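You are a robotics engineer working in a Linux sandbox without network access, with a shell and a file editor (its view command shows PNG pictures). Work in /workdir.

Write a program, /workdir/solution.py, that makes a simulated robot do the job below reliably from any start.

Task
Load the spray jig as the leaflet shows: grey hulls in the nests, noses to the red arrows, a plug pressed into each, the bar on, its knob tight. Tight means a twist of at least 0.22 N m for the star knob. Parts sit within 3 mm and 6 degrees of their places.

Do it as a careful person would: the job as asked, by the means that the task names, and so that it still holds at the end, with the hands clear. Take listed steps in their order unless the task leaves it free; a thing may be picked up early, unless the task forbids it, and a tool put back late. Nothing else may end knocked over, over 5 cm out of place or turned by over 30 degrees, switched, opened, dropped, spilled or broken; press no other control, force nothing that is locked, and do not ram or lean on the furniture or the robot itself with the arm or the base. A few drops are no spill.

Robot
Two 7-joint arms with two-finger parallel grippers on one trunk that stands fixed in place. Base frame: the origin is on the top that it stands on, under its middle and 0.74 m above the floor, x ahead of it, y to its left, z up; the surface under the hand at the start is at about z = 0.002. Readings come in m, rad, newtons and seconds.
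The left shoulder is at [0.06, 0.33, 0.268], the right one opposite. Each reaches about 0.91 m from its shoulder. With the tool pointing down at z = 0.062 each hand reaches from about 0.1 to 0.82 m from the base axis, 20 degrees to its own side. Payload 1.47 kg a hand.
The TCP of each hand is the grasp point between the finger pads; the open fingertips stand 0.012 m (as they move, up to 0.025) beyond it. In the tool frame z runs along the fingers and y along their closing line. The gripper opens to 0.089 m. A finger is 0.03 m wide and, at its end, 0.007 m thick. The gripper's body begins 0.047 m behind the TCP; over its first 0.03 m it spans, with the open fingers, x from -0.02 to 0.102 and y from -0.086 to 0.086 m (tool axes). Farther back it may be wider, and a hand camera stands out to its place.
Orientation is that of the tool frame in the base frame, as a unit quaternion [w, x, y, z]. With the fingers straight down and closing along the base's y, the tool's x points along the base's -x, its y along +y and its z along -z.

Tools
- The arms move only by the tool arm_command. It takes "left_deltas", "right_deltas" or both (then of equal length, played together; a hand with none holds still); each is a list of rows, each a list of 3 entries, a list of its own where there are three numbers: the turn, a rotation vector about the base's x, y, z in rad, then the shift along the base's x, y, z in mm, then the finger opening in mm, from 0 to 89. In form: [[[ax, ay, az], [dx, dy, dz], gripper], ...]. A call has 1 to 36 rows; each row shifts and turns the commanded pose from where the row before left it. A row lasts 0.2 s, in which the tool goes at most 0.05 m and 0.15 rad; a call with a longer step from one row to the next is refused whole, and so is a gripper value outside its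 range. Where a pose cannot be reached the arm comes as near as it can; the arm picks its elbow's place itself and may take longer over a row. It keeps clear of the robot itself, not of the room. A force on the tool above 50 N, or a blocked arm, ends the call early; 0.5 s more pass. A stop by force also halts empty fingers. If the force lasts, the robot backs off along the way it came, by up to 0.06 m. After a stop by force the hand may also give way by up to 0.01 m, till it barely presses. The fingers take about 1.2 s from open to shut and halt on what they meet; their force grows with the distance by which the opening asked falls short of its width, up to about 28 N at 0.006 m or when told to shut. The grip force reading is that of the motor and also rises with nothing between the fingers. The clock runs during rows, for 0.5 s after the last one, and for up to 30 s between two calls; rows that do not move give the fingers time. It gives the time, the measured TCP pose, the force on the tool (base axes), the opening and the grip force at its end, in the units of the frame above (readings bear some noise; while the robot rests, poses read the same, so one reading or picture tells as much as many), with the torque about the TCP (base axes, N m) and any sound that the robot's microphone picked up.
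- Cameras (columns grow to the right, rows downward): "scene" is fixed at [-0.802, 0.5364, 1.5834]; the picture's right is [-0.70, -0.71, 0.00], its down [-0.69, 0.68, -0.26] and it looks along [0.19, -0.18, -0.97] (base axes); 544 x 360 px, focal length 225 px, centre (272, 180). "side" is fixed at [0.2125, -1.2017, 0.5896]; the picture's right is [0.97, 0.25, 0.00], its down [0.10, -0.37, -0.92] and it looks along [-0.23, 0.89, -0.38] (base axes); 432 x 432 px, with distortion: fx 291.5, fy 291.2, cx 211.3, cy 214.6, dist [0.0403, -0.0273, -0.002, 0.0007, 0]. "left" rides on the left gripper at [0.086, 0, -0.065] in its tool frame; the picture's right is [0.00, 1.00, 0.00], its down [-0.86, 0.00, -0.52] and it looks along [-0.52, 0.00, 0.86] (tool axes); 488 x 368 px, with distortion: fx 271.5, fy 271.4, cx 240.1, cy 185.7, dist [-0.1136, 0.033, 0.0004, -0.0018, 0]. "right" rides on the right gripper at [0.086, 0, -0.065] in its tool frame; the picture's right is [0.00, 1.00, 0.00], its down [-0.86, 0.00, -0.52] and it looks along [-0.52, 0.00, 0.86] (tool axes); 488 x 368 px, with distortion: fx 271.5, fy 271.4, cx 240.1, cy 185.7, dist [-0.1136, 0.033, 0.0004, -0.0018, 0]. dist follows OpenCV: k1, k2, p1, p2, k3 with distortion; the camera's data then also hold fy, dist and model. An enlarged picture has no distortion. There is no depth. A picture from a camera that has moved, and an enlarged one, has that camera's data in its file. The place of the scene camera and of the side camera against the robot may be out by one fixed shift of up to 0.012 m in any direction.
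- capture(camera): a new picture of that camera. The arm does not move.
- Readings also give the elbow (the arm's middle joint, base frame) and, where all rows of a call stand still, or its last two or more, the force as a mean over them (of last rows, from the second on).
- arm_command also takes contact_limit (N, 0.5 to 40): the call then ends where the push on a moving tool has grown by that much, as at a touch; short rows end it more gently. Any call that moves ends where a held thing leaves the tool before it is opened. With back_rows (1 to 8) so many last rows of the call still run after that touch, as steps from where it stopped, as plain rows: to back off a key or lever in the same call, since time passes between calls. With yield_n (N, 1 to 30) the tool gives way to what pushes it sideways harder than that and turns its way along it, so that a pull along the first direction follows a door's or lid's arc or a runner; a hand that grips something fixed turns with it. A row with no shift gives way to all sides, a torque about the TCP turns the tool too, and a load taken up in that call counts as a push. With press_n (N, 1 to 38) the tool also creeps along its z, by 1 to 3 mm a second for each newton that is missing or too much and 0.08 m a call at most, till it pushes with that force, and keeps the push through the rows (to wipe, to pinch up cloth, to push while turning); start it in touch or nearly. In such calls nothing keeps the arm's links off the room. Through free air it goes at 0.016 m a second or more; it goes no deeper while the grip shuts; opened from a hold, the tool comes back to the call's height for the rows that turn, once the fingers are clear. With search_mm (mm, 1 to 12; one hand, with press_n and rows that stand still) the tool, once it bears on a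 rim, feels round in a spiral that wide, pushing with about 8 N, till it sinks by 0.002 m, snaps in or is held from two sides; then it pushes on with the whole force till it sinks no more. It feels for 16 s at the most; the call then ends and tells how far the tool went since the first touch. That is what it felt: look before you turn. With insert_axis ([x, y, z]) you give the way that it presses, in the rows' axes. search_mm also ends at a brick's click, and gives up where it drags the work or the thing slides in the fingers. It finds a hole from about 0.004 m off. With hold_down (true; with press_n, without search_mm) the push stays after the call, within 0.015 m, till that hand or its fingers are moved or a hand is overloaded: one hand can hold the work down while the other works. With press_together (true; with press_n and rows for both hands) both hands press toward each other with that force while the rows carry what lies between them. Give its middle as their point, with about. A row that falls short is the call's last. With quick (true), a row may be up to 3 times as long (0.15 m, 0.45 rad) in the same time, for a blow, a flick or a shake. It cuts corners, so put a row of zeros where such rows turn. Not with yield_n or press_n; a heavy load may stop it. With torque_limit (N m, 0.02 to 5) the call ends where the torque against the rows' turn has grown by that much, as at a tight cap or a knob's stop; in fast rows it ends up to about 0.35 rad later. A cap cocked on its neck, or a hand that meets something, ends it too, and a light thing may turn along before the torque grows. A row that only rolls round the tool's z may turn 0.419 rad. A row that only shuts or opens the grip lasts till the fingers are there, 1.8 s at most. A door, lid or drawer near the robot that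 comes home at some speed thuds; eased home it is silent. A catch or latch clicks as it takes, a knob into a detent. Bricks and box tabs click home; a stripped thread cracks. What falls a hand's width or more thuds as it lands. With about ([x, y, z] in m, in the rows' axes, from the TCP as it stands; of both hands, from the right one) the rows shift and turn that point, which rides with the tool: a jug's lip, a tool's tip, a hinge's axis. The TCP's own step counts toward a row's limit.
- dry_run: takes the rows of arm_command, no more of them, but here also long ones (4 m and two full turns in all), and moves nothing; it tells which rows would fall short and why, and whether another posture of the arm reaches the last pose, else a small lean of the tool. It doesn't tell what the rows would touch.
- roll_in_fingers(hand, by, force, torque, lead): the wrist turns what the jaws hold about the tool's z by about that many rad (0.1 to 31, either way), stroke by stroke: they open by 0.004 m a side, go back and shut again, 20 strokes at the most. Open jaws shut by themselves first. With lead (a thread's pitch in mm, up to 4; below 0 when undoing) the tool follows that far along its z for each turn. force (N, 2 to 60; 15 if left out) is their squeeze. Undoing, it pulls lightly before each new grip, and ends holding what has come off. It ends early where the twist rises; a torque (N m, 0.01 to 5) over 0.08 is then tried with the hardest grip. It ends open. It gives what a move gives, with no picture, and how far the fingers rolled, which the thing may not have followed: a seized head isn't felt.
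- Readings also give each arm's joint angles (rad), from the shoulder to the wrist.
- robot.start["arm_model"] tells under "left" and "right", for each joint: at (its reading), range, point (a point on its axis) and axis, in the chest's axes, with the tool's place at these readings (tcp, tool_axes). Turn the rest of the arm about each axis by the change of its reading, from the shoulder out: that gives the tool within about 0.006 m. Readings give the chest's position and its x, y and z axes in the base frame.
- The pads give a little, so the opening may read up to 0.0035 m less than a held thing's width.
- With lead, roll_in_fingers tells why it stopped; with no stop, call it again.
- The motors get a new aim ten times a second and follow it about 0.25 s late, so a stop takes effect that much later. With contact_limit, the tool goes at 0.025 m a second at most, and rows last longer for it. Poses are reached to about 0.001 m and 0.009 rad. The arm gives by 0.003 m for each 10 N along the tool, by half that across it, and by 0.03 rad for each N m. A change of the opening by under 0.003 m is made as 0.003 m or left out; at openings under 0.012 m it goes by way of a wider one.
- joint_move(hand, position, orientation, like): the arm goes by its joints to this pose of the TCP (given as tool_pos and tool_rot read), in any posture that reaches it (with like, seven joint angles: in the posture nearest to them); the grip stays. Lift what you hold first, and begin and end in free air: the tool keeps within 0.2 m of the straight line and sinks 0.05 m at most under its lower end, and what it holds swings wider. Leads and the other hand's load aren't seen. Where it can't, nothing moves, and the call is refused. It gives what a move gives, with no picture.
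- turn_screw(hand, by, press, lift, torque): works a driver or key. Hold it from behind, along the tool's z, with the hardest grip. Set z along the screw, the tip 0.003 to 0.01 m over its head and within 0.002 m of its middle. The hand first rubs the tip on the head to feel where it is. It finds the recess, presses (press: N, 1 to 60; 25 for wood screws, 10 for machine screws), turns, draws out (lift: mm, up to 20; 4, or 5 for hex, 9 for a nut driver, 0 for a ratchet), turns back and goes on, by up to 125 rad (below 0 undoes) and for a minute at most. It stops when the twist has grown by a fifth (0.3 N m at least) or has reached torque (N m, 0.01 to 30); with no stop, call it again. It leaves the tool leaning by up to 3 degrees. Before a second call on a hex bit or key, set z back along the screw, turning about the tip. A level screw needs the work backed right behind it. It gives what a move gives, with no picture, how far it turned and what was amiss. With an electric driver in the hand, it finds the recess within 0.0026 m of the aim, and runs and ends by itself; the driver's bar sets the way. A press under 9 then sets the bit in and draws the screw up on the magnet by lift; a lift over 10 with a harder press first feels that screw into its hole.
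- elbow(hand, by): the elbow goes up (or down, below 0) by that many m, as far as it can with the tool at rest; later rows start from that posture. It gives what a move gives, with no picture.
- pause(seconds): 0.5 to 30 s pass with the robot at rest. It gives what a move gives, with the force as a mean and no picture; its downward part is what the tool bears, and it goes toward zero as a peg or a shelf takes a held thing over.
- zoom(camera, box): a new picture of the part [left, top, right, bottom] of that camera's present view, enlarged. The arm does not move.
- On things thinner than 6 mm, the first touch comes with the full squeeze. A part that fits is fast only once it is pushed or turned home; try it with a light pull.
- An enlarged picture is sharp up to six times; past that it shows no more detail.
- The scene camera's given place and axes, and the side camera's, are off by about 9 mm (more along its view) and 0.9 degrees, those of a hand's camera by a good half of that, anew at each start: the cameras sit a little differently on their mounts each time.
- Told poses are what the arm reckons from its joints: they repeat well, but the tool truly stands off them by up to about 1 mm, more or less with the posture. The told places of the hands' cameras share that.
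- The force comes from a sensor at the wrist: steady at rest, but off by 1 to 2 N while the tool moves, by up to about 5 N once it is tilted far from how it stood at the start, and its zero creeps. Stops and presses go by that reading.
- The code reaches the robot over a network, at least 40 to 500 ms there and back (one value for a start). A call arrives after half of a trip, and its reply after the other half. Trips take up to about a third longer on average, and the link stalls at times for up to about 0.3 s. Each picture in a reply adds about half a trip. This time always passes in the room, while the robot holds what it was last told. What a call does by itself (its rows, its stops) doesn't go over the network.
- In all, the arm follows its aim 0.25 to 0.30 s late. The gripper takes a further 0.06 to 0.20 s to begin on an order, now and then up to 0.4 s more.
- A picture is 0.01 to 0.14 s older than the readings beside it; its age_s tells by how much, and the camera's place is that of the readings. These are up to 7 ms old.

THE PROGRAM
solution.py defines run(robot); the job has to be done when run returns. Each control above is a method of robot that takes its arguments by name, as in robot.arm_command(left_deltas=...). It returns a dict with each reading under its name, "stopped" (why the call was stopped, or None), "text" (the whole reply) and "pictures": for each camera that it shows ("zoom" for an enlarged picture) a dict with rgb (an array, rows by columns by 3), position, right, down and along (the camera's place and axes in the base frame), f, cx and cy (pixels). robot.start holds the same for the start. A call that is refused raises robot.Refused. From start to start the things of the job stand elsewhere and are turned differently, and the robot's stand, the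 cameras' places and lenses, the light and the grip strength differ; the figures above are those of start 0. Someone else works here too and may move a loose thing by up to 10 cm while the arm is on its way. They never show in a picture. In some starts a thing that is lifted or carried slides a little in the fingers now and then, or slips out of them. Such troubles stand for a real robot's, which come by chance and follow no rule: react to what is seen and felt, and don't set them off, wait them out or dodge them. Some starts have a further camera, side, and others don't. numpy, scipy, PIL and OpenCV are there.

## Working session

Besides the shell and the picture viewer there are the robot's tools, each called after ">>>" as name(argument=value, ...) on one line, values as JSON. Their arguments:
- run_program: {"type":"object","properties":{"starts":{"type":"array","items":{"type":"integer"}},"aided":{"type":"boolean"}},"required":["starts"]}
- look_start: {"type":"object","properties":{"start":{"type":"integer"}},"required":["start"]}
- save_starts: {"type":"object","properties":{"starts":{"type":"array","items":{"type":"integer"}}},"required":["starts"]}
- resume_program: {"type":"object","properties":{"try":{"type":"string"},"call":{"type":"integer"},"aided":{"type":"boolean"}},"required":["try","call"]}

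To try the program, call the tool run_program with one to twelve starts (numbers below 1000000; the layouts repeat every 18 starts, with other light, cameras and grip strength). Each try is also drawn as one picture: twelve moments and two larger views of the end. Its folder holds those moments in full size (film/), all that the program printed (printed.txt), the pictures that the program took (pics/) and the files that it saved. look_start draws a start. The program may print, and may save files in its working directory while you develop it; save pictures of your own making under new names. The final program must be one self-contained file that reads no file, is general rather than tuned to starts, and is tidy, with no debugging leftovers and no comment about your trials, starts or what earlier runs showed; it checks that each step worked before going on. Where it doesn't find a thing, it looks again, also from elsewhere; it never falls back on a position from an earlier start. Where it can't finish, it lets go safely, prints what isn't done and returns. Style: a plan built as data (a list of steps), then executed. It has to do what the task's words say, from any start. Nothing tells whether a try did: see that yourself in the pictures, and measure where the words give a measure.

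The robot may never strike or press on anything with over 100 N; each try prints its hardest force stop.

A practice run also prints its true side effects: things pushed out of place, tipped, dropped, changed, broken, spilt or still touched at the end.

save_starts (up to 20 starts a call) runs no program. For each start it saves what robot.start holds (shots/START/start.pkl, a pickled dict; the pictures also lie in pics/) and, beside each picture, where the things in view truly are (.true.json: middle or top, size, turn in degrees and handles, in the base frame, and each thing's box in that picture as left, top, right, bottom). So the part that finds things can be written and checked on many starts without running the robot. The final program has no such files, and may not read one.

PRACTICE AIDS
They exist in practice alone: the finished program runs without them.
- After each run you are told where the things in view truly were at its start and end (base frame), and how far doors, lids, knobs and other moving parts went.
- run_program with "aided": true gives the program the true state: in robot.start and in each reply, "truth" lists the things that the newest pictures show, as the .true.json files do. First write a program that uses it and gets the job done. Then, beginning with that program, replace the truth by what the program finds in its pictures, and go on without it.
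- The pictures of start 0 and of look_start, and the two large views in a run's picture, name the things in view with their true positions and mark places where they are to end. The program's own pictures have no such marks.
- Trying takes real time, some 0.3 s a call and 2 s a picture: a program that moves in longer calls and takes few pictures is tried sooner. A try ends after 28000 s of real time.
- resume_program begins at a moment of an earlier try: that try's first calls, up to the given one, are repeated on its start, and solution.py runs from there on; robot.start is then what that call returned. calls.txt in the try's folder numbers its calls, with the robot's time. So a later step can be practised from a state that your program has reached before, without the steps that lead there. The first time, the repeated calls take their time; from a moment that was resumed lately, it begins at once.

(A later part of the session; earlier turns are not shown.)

View /workdir/runs/027_start19/film.png

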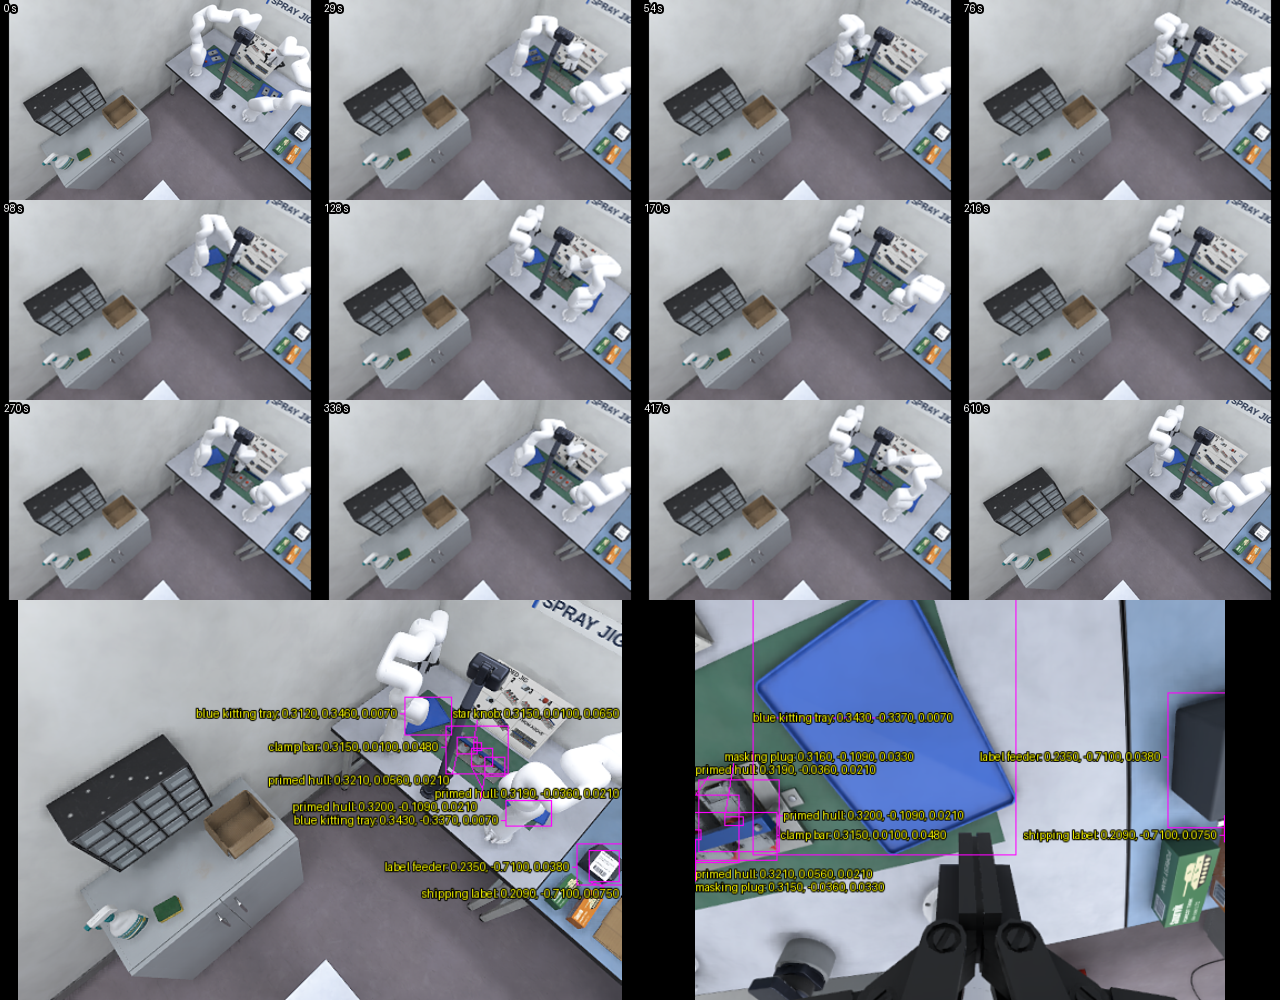

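>>> run_program(starts=[26,27,28,29,30,31,32,33,34,35,36,37], aided=true)

```text
start 26: the program ran to its end; ended at 177 s after 107 calls; force stops 0; side effects: none; picture: runs/028_start26/film.png
truly, at the start (base frame, m): primed hull middle [0.473, 0.425, 0.017], turned -72.0 degrees; primed hull middle [0.497, 0.346, 0.017], turned -77.0 degrees; primed hull middle [0.432, -0.316, 0.017], turned 85.0 degrees; primed hull middle [0.421, -0.397, 0.017], turned -99.0 degrees; clamp bar middle [0.48, -0.011, 0.008], turned -94.0 degrees; masking plug middle [0.358, 0.391, 0.015], turned -74.0 degrees; masking plug middle [0.382, 0.312, 0.015], turned -74.0 degrees; masking plug middle [0.313, -0.3, 0.015], turned -97.0 degrees; masking plug middle [0.302, -0.381, 0.015], turned -97.0 degrees; star knob middle [0.159, -0.034, 0.011], turned 150.0 degrees; leaflet middle [0.639, -0.009, 0.133], turned -90.0 degrees; blue kitting tray middle [0.442, 0.373, 0.007], turned -74.0 degrees; blue kitting tray middle [0.382, -0.35, 0.007], turned -97.0 degrees
truly, at the end (base frame, m): primed hull middle [0.368, 0.055, 0.021], turned -90.0 degrees; primed hull middle [0.367, 0.13, 0.021], turned -90.0 degrees; primed hull middle [0.369, -0.11, 0.021], turned -90.0 degrees; primed hull middle [0.369, -0.036, 0.021], turned -90.0 degrees; clamp bar middle [0.48, -0.011, 0.008], turned -94.0 degrees; masking plug middle [0.382, 0.312, 0.015], turned -74.0 degrees; masking plug middle [0.313, -0.3, 0.015], turned -97.0 degrees; masking plug middle [0.302, -0.381, 0.015], turned -97.0 degrees; star knob middle [0.159, -0.034, 0.011], turned 150.0 degrees; blue kitting tray middle [0.382, -0.35, 0.007], turned -97.0 degrees; leaflet middle [0.639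, -0.009, 0.133], turned -90.0 degrees; blue kitting tray middle [0.442, 0.373, 0.007], turned -74.0 degrees
CRASHED END real 153s cpu 8s robot 177s calls 107 pics 43

start 27: the program ran to its end; ended at 562 s after 245 calls; force stops 0; side effects: none; picture: runs/028_start27/film.png
truly, at the start (base frame, m): primed hull middle [0.321, 0.483, 0.017], turned -77.0 degrees; primed hull middle [0.336, 0.403, 0.017], turned -82.0 degrees; primed hull middle [0.479, -0.179, 0.017], turned 92.0 degrees; primed hull middle [0.479, -0.261, 0.017], turned -92.0 degrees; clamp bar middle [0.478, 0.139, 0.008], turned -89.0 degrees; masking plug middle [0.359, -0.18, 0.015], turned -90.0 degrees; masking plug middle [0.359, -0.262, 0.015], turned -90.0 degrees; star knob middle [0.108, -0.02, 0.011], turned 122.0 degrees; blue kitting tray middle [0.434, -0.22, 0.007], turned -90.0 degrees; blue kitting tray middle [0.285, 0.434, 0.007], turned -79.0 degrees; leaflet middle [0.638, 0.142, 0.133], turned -89.0 degrees
truly, at the end (base frame, m): primed hull middle [0.37, 0.23, 0.021], turned -90.0 degrees; primed hull middle [0.369, 0.155, 0.021], turned -90.0 degrees; primed hull middle [0.37, -0.01, 0.021], turned -90.0 degrees; primed hull middle [0.369, 0.065, 0.021], turned -90.0 degrees; clamp bar middle [0.365, 0.109, 0.048], turned -90.0 degrees; masking plug middle [0.366, 0.23, 0.033], turned -138.0 degrees; masking plug middle [0.365, 0.155, 0.033], turned -138.0 degrees; masking plug middle [0.366, -0.01, 0.033], turned -58.0 degrees; masking plug middle [0.365, 0.065, 0.033], turned -30.0 degrees; star knob middle [0.365, 0.11, 0.065], turned 26.0 degrees; blue kitting tray middle [0.285, 0.434, 0.007], turned -79.0 degrees; blue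 kitting tray middle [0.434, -0.22, 0.007], turned -90.0 degrees; shipping label middle [0.259, -0.61, 0.075], turned -90.0 degrees; label feeder middle [0.285, -0.61, 0.038], turned -90.0 degrees; green model box middle [0.074, -0.57, 0.021], turned -2.0 degrees
 END real 521s cpu 14s robot 562s calls 245 pics 84

start 28: the program ran to its end; ended at 432 s after 356 calls; force stops 0; side effects: none; picture: runs/028_start28/film.png
truly, at the start (base frame, m): primed hull middle [0.387, 0.362, 0.017], turned -72.0 degrees; primed hull middle [0.409, 0.283, 0.017], turned -77.0 degrees; primed hull middle [0.352, -0.315, 0.017], turned 97.0 degrees; primed hull middle [0.359, -0.397, 0.017], turned -87.0 degrees; clamp bar middle [0.484, -0.024, 0.008], turned -92.0 degrees; masking plug middle [0.24, -0.407, 0.015], turned -85.0 degrees; star knob middle [0.239, 0.006, 0.012], turned 32.0 degrees; leaflet middle [0.642, -0.041, 0.133], turned -91.0 degrees; blue kitting tray middle [0.355, 0.31, 0.007], turned -74.0 degrees; blue kitting tray middle [0.311, -0.36, 0.007], turned -85.0 degrees
truly, at the end (base frame, m): primed hull middle [0.369, 0.006, 0.021], turned -90.0 degrees; primed hull middle [0.369, 0.08, 0.021], turned -90.0 degrees; primed hull middle [0.369, -0.086, 0.021], turned -90.0 degrees; primed hull middle [0.372, -0.16, 0.021], turned -90.0 degrees; clamp bar middle [0.484, -0.024, 0.008], turned -92.0 degrees; masking plug middle [0.368, -0.16, 0.033], turned -134.0 degrees; masking plug middle [0.365, -0.086, 0.033], turned -55.0 degrees; masking plug middle [0.357, -0.395, 0.015], turned -82.0 degrees; star knob middle [0.239, 0.006, 0.012], turned 32.0 degrees; blue kitting tray middle [0.312, -0.36, 0.007], turned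 -85.0 degrees; blue kitting tray middle [0.355, 0.31, 0.007], turned -74.0 degrees; label feeder middle [0.285, -0.76, 0.038], turned -90.0 degrees; shipping label middle [0.259, -0.76, 0.075], turned -90.0 degrees; green model box middle [0.074, -0.72, 0.021], turned -2.0 degrees
 END real 443s cpu 17s robot 432s calls 356 pics 115

start 29: the program ran to its end; ended at 394 s after 246 calls; force stops 0; side effects: none; picture: runs/028_start29/film.png
truly, at the start (base frame, m): primed hull middle [0.336, 0.397, 0.017], turned -105.0 degrees; primed hull middle [0.313, 0.319, 0.017], turned -110.0 degrees; primed hull middle [0.445, -0.335, 0.017], turned 70.0 degrees; primed hull middle [0.415, -0.411, 0.017], turned -114.0 degrees; clamp bar middle [0.501, 0.068, 0.008], turned -95.0 degrees; masking plug middle [0.334, -0.29, 0.015], turned -112.0 degrees; masking plug middle [0.303, -0.366, 0.015], turned -112.0 degrees; star knob middle [0.179, -0.23, 0.011], turned 5.0 degrees; blue kitting tray middle [0.388, -0.356, 0.007], turned -112.0 degrees; leaflet middle [0.648, 0.01, 0.133], turned -90.0 degrees; blue kitting tray middle [0.281, 0.371, 0.007], turned -107.0 degrees
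truly, at the end (base frame, m): primed hull middle [0.37, 0.129, 0.021], turned -90.0 degrees; primed hull middle [0.369, 0.055, 0.021], turned -90.0 degrees; primed hull middle [0.37, -0.109, 0.021], turned -90.0 degrees; primed hull middle [0.369, -0.035, 0.021], turned -90.0 degrees; clamp bar middle [0.365, 0.009, 0.048], turned -90.0 degrees; masking plug middle [0.365, 0.055, 0.033], turned -166.0 degrees; masking plug middle [0.366, 0.129, 0.033], turned -137.0 degrees; masking plug middle [0.365, -0.035, 0.033], turned -82.0 degrees; masking plug middle [0.366, -0.109, 0.033], turned -82.0 degrees; star knob middle [0.179, -0.23, 0.011], turned 5.0 degrees; blue kitting tray middle [0.388, -0.355, 0.007], turned -112.0 degrees; blue kitting tray middle [0.281, 0.371, 0.007], turned -107.0 degrees; shipping label middle [0.259, -0.71, 0.075], turned -90.0 degrees; label feeder middle [0.285, -0.71, 0.038], turned -90.0 degrees; green model box middle [0.074, -0.67, 0.021], turned -2.0 degrees
 END real 355s cpu 18s robot 394s calls 246 pics 83

start 30: the program ran to its end; ended at 423 s after 277 calls; force stops 0; side effects: none; picture: runs/028_start30/film.png
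truly, at the start (base frame, m): primed hull middle [0.353, 0.381, 0.017], turned -68.0 degrees; primed hull middle [0.382, 0.304, 0.017], turned -73.0 degrees; primed hull middle [0.334, -0.384, 0.017], turned 69.0 degrees; primed hull middle [0.303, -0.46, 0.017], turned -115.0 degrees; clamp bar middle [0.468, -0.057, 0.008], turned -90.0 degrees; masking plug middle [0.224, -0.338, 0.015], turned -113.0 degrees; masking plug middle [0.192, -0.413, 0.015], turned -113.0 degrees; star knob middle [0.21, -0.09, 0.011], turned -47.0 degrees; leaflet middle [0.637, -0.057, 0.133], turned -89.0 degrees; blue kitting tray middle [0.325, 0.327, 0.007], turned -70.0 degrees; blue kitting tray middle [0.277, -0.404, 0.007], turned -113.0 degrees
truly, at the end (base frame, m): primed hull middle [0.37, 0.005, 0.021], turned -90.0 degrees; primed hull middle [0.369, 0.08, 0.021], turned -90.0 degrees; primed hull middle [0.369, -0.16, 0.021], turned -90.0 degrees; primed hull middle [0.37, -0.085, 0.021], turned -90.0 degrees; clamp bar middle [0.468, -0.057, 0.008], turned -90.0 degrees; masking plug middle [0.366, 0.005, 0.033], turned -101.0 degrees; masking plug middle [0.365, -0.16, 0.033], turned -83.0 degrees; masking plug middle [0.366, -0.085, 0.033], turned -54.0 degrees; star knob middle [0.21, -0.09, 0.011], turned -47.0 degrees; blue kitting tray middle [0.325, 0.327, 0.007], turned -70.0 degrees; blue kitting tray middle [0.277, -0.404, 0.007], turned -113.0 degrees; shipping label middle [0.259, -0.76, 0.075], turned -90.0 degrees; label feeder middle [0.285, -0.76, 0.038], turned -90.0 degrees
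 END real 403s cpu 37s robot 423s calls 277 pics 104

start 31: the program ran to its end; ended at 569 s after 254 calls; force stops 0; side effects: none; picture: runs/028_start31/film.png
truly, at the start (base frame, m): primed hull middle [0.288, 0.566, 0.017], turned -69.0 degrees; primed hull middle [0.314, 0.488, 0.017], turned -74.0 degrees; primed hull middle [0.399, -0.154, 0.017], turned 96.0 degrees; primed hull middle [0.404, -0.236, 0.017], turned -88.0 degrees; clamp bar middle [0.491, 0.253, 0.008], turned -94.0 degrees; masking plug middle [0.174, 0.527, 0.015], turned -71.0 degrees; masking plug middle [0.201, 0.449, 0.015], turned -71.0 degrees; masking plug middle [0.279, -0.162, 0.015], turned -86.0 degrees; masking plug middle [0.284, -0.244, 0.015], turned -86.0 degrees; star knob middle [0.141, 0.087, 0.011], turned -145.0 degrees; leaflet middle [0.642, 0.137, 0.133], turned -92.0 degrees; blue kitting tray middle [0.259, 0.512, 0.007], turned -71.0 degrees; blue kitting tray middle [0.357, -0.198, 0.007], turned -86.0 degrees
truly, at the end (base frame, m): primed hull middle [0.371, 0.279, 0.021], turned -90.0 degrees; primed hull middle [0.371, 0.205, 0.021], turned -90.0 degrees; primed hull middle [0.369, 0.115, 0.021], turned -90.0 degrees; primed hull middle [0.369, 0.041, 0.021], turned -90.0 degrees; clamp bar middle [0.365, 0.159, 0.048], turned -90.0 degrees; masking plug middle [0.367, 0.279, 0.033], turned -151.0 degrees; masking plug middle [0.367, 0.205, 0.033], turned -130.0 degrees; masking plug middle [0.365, 0.115, 0.033], turned -55.0 degrees; masking plug middle [0.365, 0.041, 0.033], turned -61.0 degrees; star knob middle [0.365, 0.16, 0.065], turned -143.0 degrees; blue kitting tray middle [0.356, -0.198, 0.007],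 turned -86.0 degrees; blue kitting tray middle [0.259, 0.512, 0.007], turned -71.0 degrees; shipping label middle [0.259, -0.56, 0.075], turned -90.0 degrees; label feeder middle [0.285, -0.56, 0.038], turned -90.0 degrees; green model box middle [0.074, -0.52, 0.021], turned -2.0 degrees
 END real 531s cpu 14s robot 569s calls 254 pics 88

start 32: the program ran to its end; ended at 571 s after 357 calls; force stops 0; side effects: jig plug is still touched; picture: runs/028_start32/film.png
truly, at the start (base frame, m): primed hull middle [0.483, 0.363, 0.017], turned -73.0 degrees; primed hull middle [0.504, 0.284, 0.017], turned -78.0 degrees; primed hull middle [0.329, -0.331, 0.017], turned 108.0 degrees; primed hull middle [0.352, -0.409, 0.017], turned -76.0 degrees; clamp bar middle [0.506, -0.027, 0.008], turned -90.0 degrees; masking plug middle [0.367, 0.332, 0.015], turned -75.0 degrees; masking plug middle [0.388, 0.253, 0.015], turned -75.0 degrees; masking plug middle [0.214, -0.364, 0.015], turned -74.0 degrees; masking plug middle [0.237, -0.443, 0.015], turned -74.0 degrees; star knob middle [0.164, -0.175, 0.011], turned 143.0 degrees; leaflet middle [0.648, -0.04, 0.133], turned -90.0 degrees; blue kitting tray middle [0.297, -0.383, 0.007], turned -74.0 degrees; blue kitting tray middle [0.45, 0.312, 0.007], turned -75.0 degrees
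truly, at the end (base frame, m): primed hull middle [0.371, 0.005, 0.021], turned -90.0 degrees; primed hull middle [0.369, 0.079, 0.021], turned -90.0 degrees; primed hull middle [0.371, -0.159, 0.021], turned -90.0 degrees; primed hull middle [0.371, -0.086, 0.021], turned -90.0 degrees; clamp bar middle [0.506, -0.027, 0.008], turned -90.0 degrees; masking plug middle [0.367, 0.005, 0.033], turned -136.0 degrees; masking plug middle [0.364, 0.008, 0.076], turned -139.0 degrees; masking plug middle [0.367, -0.159, 0.033], turned -44.0 degrees; masking plug middle [0.367, -0.085, 0.033], turned -14.0 degrees; star knob middle [0.164, -0.175, 0.011], turned 143.0 degrees; blue kitting tray middle [0.297, -0.383, 0.007], turned -74.0 degrees; leaflet middle [0.648, -0.04, 0.133], turned -90.0 degrees; blue kitting tray middle [0.451, 0.312, 0.007], turned -75.0 degrees; shipping label middle [0.259, -0.76, 0.075], turned -90.0 degrees; label feeder middle [0.285, -0.76, 0.038], turned -90.0 degrees; green model box middle [0.074, -0.72, 0.021], turned -2.0 degrees
 END real 560s cpu 18s robot 571s calls 357 pics 116

start 33: the program ran to its end; ended at 343 s after 240 calls; force stops 0; side effects: none; picture: runs/028_start33/film.png
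truly, at the start (base frame, m): primed hull middle [0.323, 0.361, 0.017], turned -59.0 degrees; primed hull middle [0.363, 0.289, 0.017], turned -64.0 degrees; primed hull middle [0.313, -0.334, 0.017], turned 94.0 degrees; primed hull middle [0.316, -0.416, 0.017], turned -90.0 degrees; clamp bar middle [0.481, -0.068, 0.008], turned 101.0 degrees; masking plug middle [0.258, 0.231, 0.015], turned -61.0 degrees; masking plug middle [0.193, -0.338, 0.015], turned -88.0 degrees; masking plug middle [0.196, -0.42, 0.015], turned -88.0 degrees; star knob middle [0.247, -0.221, 0.012], turned -116.0 degrees; leaflet middle [0.644, -0.036, 0.133], turned -88.0 degrees; blue kitting tray middle [0.269, -0.377, 0.007], turned -88.0 degrees; blue kitting tray middle [0.303, 0.303, 0.007], turned -61.0 degrees
truly, at the end (base frame, m): primed hull middle [0.369, 0.005, 0.021], turned -90.0 degrees; primed hull middle [0.37, 0.08, 0.021], turned -90.0 degrees; primed hull middle [0.37, -0.161, 0.021], turned -90.0 degrees; primed hull middle [0.369, -0.085, 0.021], turned -90.0 degrees; clamp bar middle [0.481, -0.068, 0.008], turned 101.0 degrees; masking plug middle [0.365, 0.005, 0.033], turned -121.0 degrees; masking plug middle [0.366, -0.161, 0.033], turned -92.0 degrees; masking plug middle [0.366, 0.08, 0.033], turned -28.0 degrees; masking plug middle [0.365, -0.085, 0.033], turned -29.0 degrees; star knob middle [0.247, -0.221, 0.012], turned -116.0 degrees; blue kitting tray middle [0.303, 0.303, 0.007], turned -61.0 degrees; blue kitting tray middle [0.269, -0.377, 0.007], turned -88.0 degrees; shipping label middle [0.259, -0.76, 0.075], turned -90.0 degrees; label feeder middle [0.285, -0.76, 0.038], turned -90.0 degrees; green model box middle [0.074,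 -0.72, 0.021], turned -2.0 degrees
 END real 350s cpu 28s robot 343s calls 240 pics 86

start 34: the program ran to its end; ended at 395 s after 278 calls; force stops 0; side effects: none; picture: runs/028_start34/film.png
truly, at the start (base frame, m): primed hull middle [0.356, 0.379, 0.017], turned -67.0 degrees; primed hull middle [0.386, 0.303, 0.017], turned -72.0 degrees; primed hull middle [0.467, -0.321, 0.017], turned 93.0 degrees; primed hull middle [0.468, -0.403, 0.017], turned -91.0 degrees; clamp bar middle [0.479, -0.062, 0.008], turned -92.0 degrees; masking plug middle [0.244, 0.336, 0.015], turned -69.0 degrees; masking plug middle [0.274, 0.259, 0.015], turned -69.0 degrees; masking plug middle [0.347, -0.322, 0.015], turned -89.0 degrees; masking plug middle [0.348, -0.404, 0.015], turned -89.0 degrees; star knob middle [0.18, 0.094, 0.011], turned -95.0 degrees; blue kitting tray middle [0.422, -0.362, 0.007], turned -89.0 degrees; leaflet middle [0.637, -0.01, 0.133], turned -89.0 degrees; blue kitting tray middle [0.329, 0.325, 0.007], turned -69.0 degrees
truly, at the end (base frame, m): primed hull middle [0.369, 0.005, 0.021], turned -90.0 degrees; primed hull middle [0.369, 0.079, 0.021], turned -90.0 degrees; primed hull middle [0.37, -0.159, 0.021], turned -90.0 degrees; primed hull middle [0.369, -0.085, 0.021], turned -90.0 degrees; clamp bar middle [0.479, -0.062, 0.008], turned -92.0 degrees; masking plug middle [0.365, 0.005, 0.033], turned -125.0 degrees; masking plug middle [0.365, -0.085, 0.033], turned -59.0 degrees; masking plug middle [0.366, -0.159, 0.033], turned -59.0 degrees; star knob middle [0.18, 0.094, 0.011], turned -95.0 degrees; blue kitting tray middle [0.329, 0.325, 0.007], turned -69.0 degrees; blue kitting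 tray middle [0.422, -0.362, 0.007], turned -89.0 degrees; shipping label middle [0.259, -0.76, 0.075], turned -90.0 degrees; label feeder middle [0.285, -0.76, 0.038], turned -90.0 degrees
 END real 388s cpu 36s robot 395s calls 278 pics 104

start 35: the program ran to its end; ended at 293 s after 165 calls; force stops 0; side effects: none; picture: runs/028_start35/film.png
truly, at the start (base frame, m): primed hull middle [0.302, 0.467, 0.017], turned -60.0 degrees; primed hull middle [0.34, 0.395, 0.017], turned -65.0 degrees; primed hull middle [0.416, -0.267, 0.017], turned 90.0 degrees; primed hull middle [0.413, -0.349, 0.017], turned -94.0 degrees; clamp bar middle [0.493, 0.087, 0.008], turned -83.0 degrees; masking plug middle [0.234, 0.339, 0.015], turned -62.0 degrees; masking plug middle [0.296, -0.263, 0.015], turned -92.0 degrees; masking plug middle [0.293, -0.345, 0.015], turned -92.0 degrees; star knob middle [0.229, 0.202, 0.012], turned 82.0 degrees; blue kitting tray middle [0.281, 0.41, 0.007], turned -62.0 degrees; leaflet middle [0.648, 0.028, 0.133], turned -90.0 degrees; blue kitting tray middle [0.37, -0.307, 0.007], turned -92.0 degrees
truly, at the end (base frame, m): primed hull middle [0.369, 0.106, 0.021], turned -90.0 degrees; primed hull middle [0.369, 0.18, 0.021], turned -90.0 degrees; primed hull middle [0.368, -0.044, 0.023], turned 85.0 degrees; primed hull middle [0.369, 0.014, 0.021], turned -90.0 degrees; clamp bar middle [0.493, 0.087, 0.008], turned -83.0 degrees; masking plug middle [0.196, 0.411, 0.015], turned -62.0 degrees; masking plug middle [0.234, 0.339, 0.015], turned -62.0 degrees; masking plug middle [0.296, -0.263, 0.015], turned -92.0 degrees; masking plug middle [0.293, -0.345, 0.015], turned -92.0 degrees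; blue kitting tray middle [0.37, -0.307, 0.007], turned -92.0 degrees; blue kitting tray middle [0.281, 0.41, 0.007], turned -62.0 degrees; shipping label middle [0.259, -0.66, 0.075], turned -90.0 degrees; label feeder middle [0.285, -0.66, 0.038], turned -90.0 degrees; green model box middle [0.074, -0.62, 0.021], turned -2.0 degrees
 END real 255s cpu 20s robot 293s calls 165 pics 64

start 36: the program ran to its end; ended at 585 s after 281 calls; force stops 0; side effects: none; picture: runs/028_start36/film.png
truly, at the start (base frame, m): primed hull middle [0.313, 0.486, 0.017], turned -70.0 degrees; primed hull middle [0.338, 0.408, 0.017], turned -75.0 degrees; primed hull middle [0.456, -0.237, 0.017], turned 100.0 degrees; primed hull middle [0.468, -0.318, 0.017], turned -84.0 degrees; clamp bar middle [0.438, 0.065, 0.008], turned -96.0 degrees; masking plug middle [0.199, 0.45, 0.015], turned -72.0 degrees; masking plug middle [0.224, 0.372, 0.015], turned -72.0 degrees; masking plug middle [0.338, -0.254, 0.015], turned -82.0 degrees; masking plug middle [0.349, -0.335, 0.015], turned -82.0 degrees; star knob middle [0.158, -0.115, 0.011], turned 157.0 degrees; leaflet middle [0.599, 0.06, 0.133], turned -91.0 degrees; blue kitting tray middle [0.283, 0.434, 0.007], turned -72.0 degrees; blue kitting tray middle [0.418, -0.284, 0.007], turned -82.0 degrees
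truly, at the end (base frame, m): primed hull middle [0.321, 0.179, 0.021], turned -90.0 degrees; primed hull middle [0.32, 0.106, 0.021], turned -90.0 degrees; primed hull middle [0.32, -0.059, 0.021], turned -90.0 degrees; primed hull middle [0.318, 0.015, 0.021], turned -90.0 degrees; clamp bar middle [0.315, 0.059, 0.048], turned -90.0 degrees; masking plug middle [0.317, 0.179, 0.033], turned -130.0 degrees; masking plug middle [0.314, 0.015, 0.033], turned -49.0 degrees; masking plug middle [0.316, -0.059, 0.033], turned -21.0 degrees; star knob middle [0.315, 0.06, 0.065], turned 87.0 degrees; blue kitting tray middle [0.283, 0.433, 0.007], turned -72.0 degrees; blue kitting tray middle [0.418, -0.284, 0.007], turned -82.0 degrees; shipping label middle [0.209, -0.66, 0.075], turned -90.0 degrees; label feeder middle [0.235, -0.66, 0.038], turned -90.0 degrees
 END real 562s cpu 16s robot 585s calls 281 pics 94

start 37: the program ran to its end; ended at 445 s after 310 calls; force stops 0; side effects: none; picture: runs/028_start37/film.png
truly, at the start (base frame, m): primed hull middle [0.37, 0.366, 0.017], turned -111.0 degrees; primed hull middle [0.338, 0.291, 0.017], turned -116.0 degrees; primed hull middle [0.38, -0.288, 0.017], turned 103.0 degrees; primed hull middle [0.395, -0.369, 0.017], turned -81.0 degrees; clamp bar middle [0.455, -0.004, 0.008], turned -87.0 degrees; masking plug middle [0.259, 0.413, 0.015], turned -113.0 degrees; masking plug middle [0.227, 0.338, 0.015], turned -113.0 degrees; masking plug middle [0.262, -0.311, 0.015], turned -79.0 degrees; masking plug middle [0.277, -0.391, 0.015], turned -79.0 degrees; star knob middle [0.022, -0.182, 0.011], turned 49.0 degrees; leaflet middle [0.598, 0.01, 0.133], turned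 -90.0 degrees; blue kitting tray middle [0.343, -0.337, 0.007], turned -79.0 degrees; blue kitting tray middle [0.312, 0.346, 0.007], turned -113.0 degrees
truly, at the end (base frame, m): primed hull middle [0.32, 0.13, 0.021], turned -90.0 degrees; primed hull middle [0.319, 0.055, 0.021], turned -90.0 degrees; primed hull middle [0.319, -0.035, 0.021], turned -90.0 degrees; primed hull middle [0.32, -0.11, 0.021], turned -90.0 degrees; clamp bar middle [0.455, -0.004, 0.008], turned -87.0 degrees; masking plug middle [0.315, 0.055, 0.033], turned 159.0 degrees; masking plug middle [0.227, 0.338, 0.015], turned -113.0 degrees; masking plug middle [0.315, -0.035, 0.033], turned -19.0 degrees; masking plug middle [0.316, -0.11, 0.033], turned -20.0 degrees; star knob middle [0.022, -0.182, 0.011], turned 49.0 degrees; blue kitting tray middle [0.343, -0.337, 0.007], turned -79.0 degrees; blue kitting tray middle [0.312, 0.346, 0.007], turned -113.0 degrees; shipping label middle [0.209, -0.71, 0.075], turned -90.0 degrees; label feeder middle [0.235, -0.71, 0.038], turned -90.0 degrees
 END real 445s cpu 37s robot 445s calls 310 pics 113
```

```bash
cd /workdir && ./S 028; grep -h -B1 -A0 "left the tool" runs/028_*/dev.txt | sed -E 's/ q\[[^]]*\] E\[[^]]*\]//; s/ +/ /g' | cut -c1-200
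```

```text
== runs/028_start26 CRASHED END real 153s cpu 8s robot 177s calls 107 pics 43
hull in nest 2: the hull has been moved
CRASH Traceback (most recent call last):
KeyError: (Shape(name='hull', solids=[array([[-0.055 , -0.0247,  0.    ],
CRASHED END real 153s cpu 8s robot 177s calls 107 pics 43
   SLID 1
== runs/028_start27  END real 521s cpu 14s robot 562s calls 245 pics 84
   SLID 5
== runs/028_start28  END real 443s cpu 17s robot 432s calls 356 pics 115
plug in hull 4: the left arm did not get there (None)
plug in hull 4: the plug does not go onto its seat
plug in hull 4: the plug does not go onto its seat
plug in hull 4: the plug does not go onto its seat
plug in hull 4: the plug does not go onto its seat
Not done: plug in hull 4; plug in hull 2; plug in hull 1; bar on its posts; knob tight; hands clear
   SLID 1
== runs/028_start29  END real 355s cpu 18s robot 394s calls 246 pics 83
knob tight: the left arm can't get there
knob tight: the left arm can't get there
knob tight: the left arm can't get there
knob tight: the left arm can't get there
knob tight: the left arm can't get there
Not done: knob tight; hands clear
   SLID 1
== runs/028_start30  END real 403s cpu 37s robot 423s calls 277 pics 104
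plug in hull 1: no loose plug is to be seen
plug in hull 1: no loose plug is to be seen
plug in hull 1: no loose plug is to be seen
plug in hull 1: no loose plug is to be seen
plug in hull 1: no loose plug is to be seen
Not done: plug in hull 1; bar on its posts; knob tight; hands clear
   SLID 2
== runs/028_start31  END real 531s cpu 14s robot 569s calls 254 pics 88
== runs/028_start32  END real 560s cpu 18s robot 571s calls 357 pics 116
hull in nest 2: the hull slipped out of the fingers
plug in hull 2: the left arm did not get there (None)
plug in hull 2: the plug does not go onto its seat
plug in hull 2: the plug does not go onto its seat
plug in hull 2: the plug does not go onto its seat
plug in hull 2: the left arm did not get there (None)
recover: the left arm did not get there (None)
Not done: plug in hull 2; plug in hull 1; bar on its posts; knob tight; hands clear
   SLID 2
== runs/028_start33  END real 350s cpu 28s robot 343s calls 240 pics 86
plug in hull 1: the right arm did not get there (None)
plug in hull 1: the plug is out of reach
plug in hull 1: the plug is out of reach
plug in hull 1: the plug is out of reach
plug in hull 1: the plug is out of reach
Not done: plug in hull 1; bar on its posts; knob tight; hands clear
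== runs/028_start34  END real 388s cpu 36s robot 395s calls 278 pics 104
plug in hull 2: the plug has been moved
plug in hull 1: no loose plug is to be seen
plug in hull 1: no loose plug is to be seen
plug in hull 1: no loose plug is to be seen
plug in hull 1: no loose plug is to be seen
plug in hull 1: no loose plug is to be seen
Not done: plug in hull 1; bar on its posts; knob tight; hands clear
== runs/028_start35  END real 255s cpu 20s robot 293s calls 165 pics 64
hull in nest 4: the hull slipped out of the fingers
hull in nest 4: the hull slipped out of the fingers
hull in nest 4: the hull slipped out of the fingers
hull in nest 4: no loose hull is to be seen
hull in nest 4: no loose hull is to be seen
Not done: hull in nest 4; plug in hull 3; plug in hull 4; plug in hull 2; plug in hull 1; bar on its posts; knob tight; hands clear
   SLID 2
== runs/028_start36  END real 562s cpu 16s robot 585s calls 281 pics 94
hull in nest 1: the hull has been moved
hull in nest 3: the hull slipped out of the fingers
hull in nest 3: the hull slipped out of the fingers
   SLID 3
== runs/028_start37  END real 445s cpu 37s robot 445s calls 310 pics 113
hull in nest 1: the hull slipped out of the fingers
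hull in nest 1: the hull slipped out of the fingers
hull in nest 1: the hull slipped out of the fingers
plug in hull 1: no loose plug is to be seen
plug in hull 1: no loose plug is to be seen
plug in hull 1: no loose plug is to be seen
plug in hull 1: no loose plug is to be seen
plug in hull 1: no loose plug is to be seen
Not done: plug in hull 1; bar on its posts; knob tight; hands clear
   SLID 1
 #28 56s l set_fingers<pick<load<nest_hull [504.7 369.4 36.1] [-163.1 -0.1 -0.1] F[0.4, 0.5, 0.1] w50.0 
 #29 58s l follow<pick<load<nest_hull [504.4 369.4 108.8] [-163.1 0.1 -0.1] F[0.1, 0.4, -0.4] w29.7 stopped in row 6 (left hand): the held thing left the tool; the commanded pose is now the measured o
--
 #89 156s r set_fingers<pick<load<nest_hull [ 395.8 -266.7 35.9] [179.9 0.1 -0. ] F[-0.6, -0.1, 0.6] w50.0 
 #90 158s r follow<pick<load<nest_hull [ 395. -266.7 108.1] [179.9 0. 0.1] F[-0.6, 0.2, -0.3] w37.6 stopped in row 6 (right hand): the held thing left the tool; the commanded pose is now the measured 
--
 #106 183s r follow<rise_or_sink<travel<bring [ 387.2 -260.6 113.5] [170.1 0. 0.1] F[-0.2, 0.2, -0.8] w49.6 
 #107 186s r swing<travel<bring<insert [ 403.9 -140.6 115.2] [-72.8 2.4 -0. ] F[-0.7, 1.7, 0.3] w20.4 stopped (right hand): the held thing left the tool; the commanded pose is now the measured one 
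--
 SLID [409.6 -189.9 78.4] yaw 90.0 up(-0.1,0.2,1.00) [409.2 -191.0 79.7] yaw 90.0 up(-0.1,5.7,1.00) 0.42134213421342137 0.7314864864864865
 #123 214s r swing<travel<bring<insert [396.4 -76.4 105. ] [-10.3 5.1 -0.8] F[-0.7, 0.4, 0.3] w0.0 stopped (right hand): the held thing left the tool; the commanded pose is now the measured one 
--
 #74 109s r set_fingers<pick<load<nest_hull [ 489.8 -314.6 35.2] [-173.7 0.2 0. ] F[-0.3, 0.0, 0.0] w49.7 
 #75 110s r follow<pick<load<nest_hull [ 489.8 -314.6 108. ] [-173.7 -0.1 0.2] F[-0.5, -0.2, -0.1] w24.0 stopped in row 5 (right hand): the held thing left the tool; the commanded pose is now the meas
--
 #88 128s r set_fingers<pick<load<nest_hull [ 492.6 -312.9 35.6] [-173.7 0. 0. ] F[-0.1, 0.1, 0.3] w49.7 
 #89 129s r follow<pick<load<nest_hull [ 491.9 -312.9 107.4] [-173.7 0.2 0. ] F[-0.3, -0.1, -0.4] w26.5 stopped in row 5 (right hand): the held thing left the tool; the commanded pose is now the measu
--
 #48 69s l set_fingers<pick<load<nest_hull [389. 358.3 35.5] [158.7 -0. -0.1] F[0.1, -0.2, 1.1] w49.8 
 #49 71s l follow<pick<load<nest_hull [388.9 358.2 107.9] [158.7 -0.1 0.2] F[-0.3, 0.3, 0.1] w27.0 stopped in row 6 (left hand): the held thing left the tool; the commanded pose is now the measured on
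--
 #62 87s l set_fingers<pick<load<nest_hull [404.5 351.5 35.5] [159.5 0.1 -0.2] F[-0.4, 0.0, 0.8] w49.8 
 #63 88s l follow<pick<load<nest_hull [404. 351.5 108.7] [159.5 0.4 -0.4] F[-0.2, 0.2, 0.2] w27.4 stopped in row 5 (left hand): the held thing left the tool; the commanded pose is now the measured one
--
 #76 105s l set_fingers<pick<load<nest_hull [408.5 348.6 36.3] [158.6 0.2 0.1] F[0.1, -0.1, 0.5] w49.8 
 #77 106s l follow<pick<load<nest_hull [408.5 349. 109.1] [158.6 0.2 -0. ] F[-0.1, 0.1, 0.2] w31.5 stopped in row 6 (left hand): the held thing left the tool; the commanded pose is now the measured on
```

```bash
cd /workdir && for r in 27 32 35 36 37; do echo == $r; grep -E "HELD|left the tool|^done|slipped" runs/028_start$r/dev.txt | sed -E 's/ q\[[^]]*\] E\[[^]]*\]//; s/ +/ /g; s/look<regard<//; s/ #[0-9]+ pic[0-9]+//; s/ dyaw.*//; s/stopped.*/SLIP/; s/HELD [a-z]+//; s/(pick|bring|touch_down)<[a-z_]*/\1/' | grep -v "^done: jig" | tr '\n' '|' | sed 's/|done/\ndone/g' | cut -c1-420; echo; done
```

```text
== 27
 l pick  [-22.2 -0.1 19.3] tilt 0| l bring  [-21.9 -0.5 19.7] tilt 0| l touch_down  [-21.6 -0.2 19.5] tilt 0
done: hull in nest 2| l pick  [-21.8 -0.4 19.6] tilt 0| l bring  [-21.1 -1.1 19. ] tilt 0| l touch_down  [-21.6 -0.5 19.4] tilt 0
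done: hull in nest 1| r pick  [-22.4 -0. 19. ] tilt 0| r bring  [-21.8 0.2 22.2] tilt 4| r touch_down  [-22.3 -0.1 21.9] tilt 0
done: hull in nest 3| r pick  [20.4 0.1 19.9] tilt 0| r bring  [20.2 -0.4 21.4] tilt 3| r touch_down  [19.7 0.2 21.6] tilt 0
done: hull in nest 4| r pick  [ 0.4 0.3 24.5] tilt 0| r bring  [ 0.6 0. 24. ] tilt 1| r touch_down  [-0.1 -0.2 24.7] tilt 0
done: plug in hull 3| r pick  [-0.7 -0.1 25.5] tilt 0| r bring  [-0.4 0.2 25. ] tilt 0| r touch_down  [-0.9 -0.1 25.6] tilt 0
done: plug in hull 4| l pick  [13.8 -0.2 25.4] tilt 0| l bring  [13. -0.9 26.1] tilt 0| l touch_down  [13.4 -1. 26.1] tilt 0
done: plug in hull 2| l pick  [13.9 -0.6 25.5] tilt 0| l bring  [13.9 -1.2 24.9] tilt 0| l touch_down  [13.9 -0.5 25.1] tilt 0
done: plug in hull 1| l pick  [ 0.3 -0.1 22.2] tilt 0| l bring  [ 0.7 -0.8 25.4] tilt 0| l touch_down  [ 0.7 -0.4 24.6] tilt 0
done: bar on its posts| l pick  [-1.7 -0.4 24.2] tilt 0| l bring  [-2.1 -0.8 24.3] tilt 2| l touch_down  [-1.6 -0.2 24.6] tilt 0
done: knob tight
done: hands clear|

== 32
 #29 58s l follow<pick<nest_hull [504.4 369.4 108.8] [-163.1 0.1 -0.1] F[0.1, 0.4, -0.4] w29.7 SLIP|hull in nest 2: the hull slipped out of the fingers| l pick  [-21.9 0.1 18.4] tilt 0| l bring  [-22.2 0.4 18.3] tilt 0| l touch_down  [-22.1 0.7 18.6] tilt 0
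done: hull in nest 2| l pick  [28.6 -0. 18.3] tilt 0| l bring  [28.7 0.4 18.5] tilt 0| l touch_down  [28.5 0.7 17.9] tilt 0
done: hull in nest 1| r pick  [-21.5 0.6 18.5] tilt 0| r bring  [-21.5 0.8 18.2] tilt 0| r touch_down  [-21.6 0.5 18.6] tilt 0
done: hull in nest 3| r pick  [20.5 0.5 18.3] tilt 0| r bring  [20.5 -0.7 19.7] tilt 2| r touch_down  [20.6 0.1 19.4] tilt 0
done: hull in nest 4| r pick  [ 4. 0.5 27.3] tilt 0| r bring  [ 3.8 0.3 27.7] tilt 0| r touch_down  [ 3.9 0.4 27.7] tilt 0
done: plug in hull 3| r pick  [13.3 -0.2 26.3] tilt 0| r bring  [12.8 0.7 26.8] tilt 0| r touch_down  [12.6 0.4 26.8] tilt 0
done: plug in hull 4| l pick  [ 0.1 0.4 25.2] tilt 0| l bring  [-0.5 -0.2 25. ] tilt 0| l touch_down  [ 0.9 0.8 24.9] tilt 0| l pick  [-0.3 0.5 25.1] tilt 1| l bring  [ 1.7 0.1 29.4] tilt 1| l touch_down  [ 0.6 0.4 29.2] tilt 1| l touch_down  [ 1. 0.6 29.5] tilt 1| l touch_down  [ 1.4 0.5 29.2] tilt 1| l touch_down  [ 1.1 0.4 29.3] tilt 1| l touch_down  [ 0.8 -0. 29.2] tilt 0| l touch_down  [ 1. 0.6 29.4] tilt 1| l t

== 35
 l pick  [-21.4 0. 20.3] tilt 0| l bring  [-21.9 -0.5 20.1] tilt 0| l touch_down  [-21.4 -0.5 19.4] tilt 0
done: hull in nest 2| l pick  [-22.4 -0. 20.4] tilt 0| l bring  [-21.8 0. 19.6] tilt 0| l touch_down  [-21.4 -0.4 19.6] tilt 0
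done: hull in nest 1| r pick  [-20.5 0.4 18.4] tilt 0| r bring  [-20.5 1.2 18.1] tilt 0| r touch_down  [-21. -0.2 17.7] tilt 0
done: hull in nest 3| #90 158s r follow<pick<nest_hull [ 395. -266.7 108.1] [179.9 0. 0.1] F[-0.6, 0.2, -0.3] w37.6 SLIP|hull in nest 4: the hull slipped out of the fingers| r pick  [20.9 -0.6 22. ] tilt 3| #107 186s r swing<travel<bring [ 403.9 -140.6 115.2] [-72.8 2.4 -0. ] F[-0.7, 1.7, 0.3] w20.4 SLIP|hull in nest 4: the hull slipped out of the fingers| r pick  [17.8 -0.5 16.8] tilt 13| #123 214s r swing<travel<br

== 36
 l pick  [-20.7 -0.1 17.3] tilt 0| l bring  [-20.6 0.2 17.7] tilt 0| l touch_down  [-20.7 0.4 17.2] tilt 0
done: hull in nest 2| l pick  [-21.1 -0. 18.1] tilt 0| l bring  [-21.3 -0.2 18.7] tilt 0| l touch_down  [-21.5 0.4 18.2] tilt 0
done: hull in nest 1| #75 110s r follow<pick<nest_hull [ 489.8 -314.6 108. ] [-173.7 -0.1 0.2] F[-0.5, -0.2, -0.1] w24.0 SLIP|hull in nest 3: the hull slipped out of the fingers| #89 129s r follow<pick<nest_hull [ 491.9 -312.9 107.4] [-173.7 0.2 0. ] F[-0.3, -0.1, -0.4] w26.5 SLIP|hull in nest 3: the hull slipped out of the fingers| r pick  [-22.8 -0. 18.4] tilt 0| r bring  [-22. 0.2 18.1] tilt 0| r touch_down  [-22.
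done: hull in nest 3| r pick  [18.7 0.1 26.3] tilt 0| r bring  [19.2 -0.1 25.9] tilt 0| r touch_down  [19.8 -0.2 25.9] tilt 0
done: hull in nest 4| r pick  [-0.5 -0.3 24.1] tilt 1| r bring  [-0. 0.5 24.4] tilt 1| r touch_down  [-0.7 -0.2 24.2] tilt 1
done: plug in hull 3| r pick  [-0.2 -0.2 23.6] tilt 1| r bring  [-0.6 0.6 23.4] tilt 1| r touch_down  [-1. -0.1 24.4] tilt 0
done: plug in hull 4| l pick  [13.8 -0.2 26.3] tilt 0| l bring  [12.7 0.3 26. ] tilt 0| l touch_down  [13. 0.1 26. ] tilt 0
done: plug in hull 2| l pick  [13.2 -0.2 25.2] tilt 0| l bring  [14.1 -0.2 27.8] tilt 0| l touch_down  [14.3 -0. 28.3] tilt 0
done: plug in hull 1| l pick  [ 1.1 0.3 24.6] tilt 0| l bring  [ 0.9 -0.2 24.1] tilt 0| l touch_down  [ 0.5 -0.3 23.7] tilt 0
done: bar on its posts| l pick  [-0.4 -0.1 22.6] tilt 0| l bring  [ 0.1 0.7 26.6] tilt 2| l touch_down  [-0.6 -0.2 27.1] tilt 0
done: knob tight
done: hands clear|

== 37
 l pick  [-20.9 -0.9 19. ] tilt 0| l bring  [-20.9 -0.4 18.9] tilt 1| l touch_down  [-20.8 0. 18.7] tilt 0
done: hull in nest 2| #49 71s l follow<pick<nest_hull [388.9 358.2 107.9] [158.7 -0.1 0.2] F[-0.3, 0.3, 0.1] w27.0 SLIP|hull in nest 1: the hull slipped out of the fingers| #63 88s l follow<pick<nest_hull [404. 351.5 108.7] [159.5 0.4 -0.4] F[-0.2, 0.2, 0.2] w27.4 SLIP|hull in nest 1: the hull slipped out of the fingers| #77 106s l follow<pick<nest_hull [408.5 349. 109.1] [158.6 0.2 -0. ] F[-0.1, 0.1, 0.2] w31.5 SLIP
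done: hull in nest 1| r pick  [20.7 -0.2 19.1] tilt 0| r bring  [20.5 -0.1 18.9] tilt 0| r touch_down  [20.7 0. 18.4] tilt 0
done: hull in nest 3| r pick  [-21. 0.4 19.3] tilt 0| r bring  [-20.7 -0.1 19.2] tilt 0| r touch_down  [-20. -0.2 18.7] tilt 0
done: hull in nest 4| r pick  [ 5.8 0.3 26.9] tilt 0| r bring  [ 6. 0. 26.2] tilt 0| r touch_down  [ 6. -0.1 27.1] tilt 1
done: plug in hull 3| r pick  [ 5.7 0.6 26.5] tilt 0| r bring  [ 5.5 0.4 27. ] tilt 0| r touch_down  [ 5.7 -0.3 26.9] tilt 0
done: plug in hull 4| l pick  [ 5.7 -0.3 27.7] tilt 0| l bring  [ 5.3 -0.3 28.2] tilt 0| l touch_down  [ 5.9 -0.2 28.4] tilt 0
done: plug in hull 2|
```

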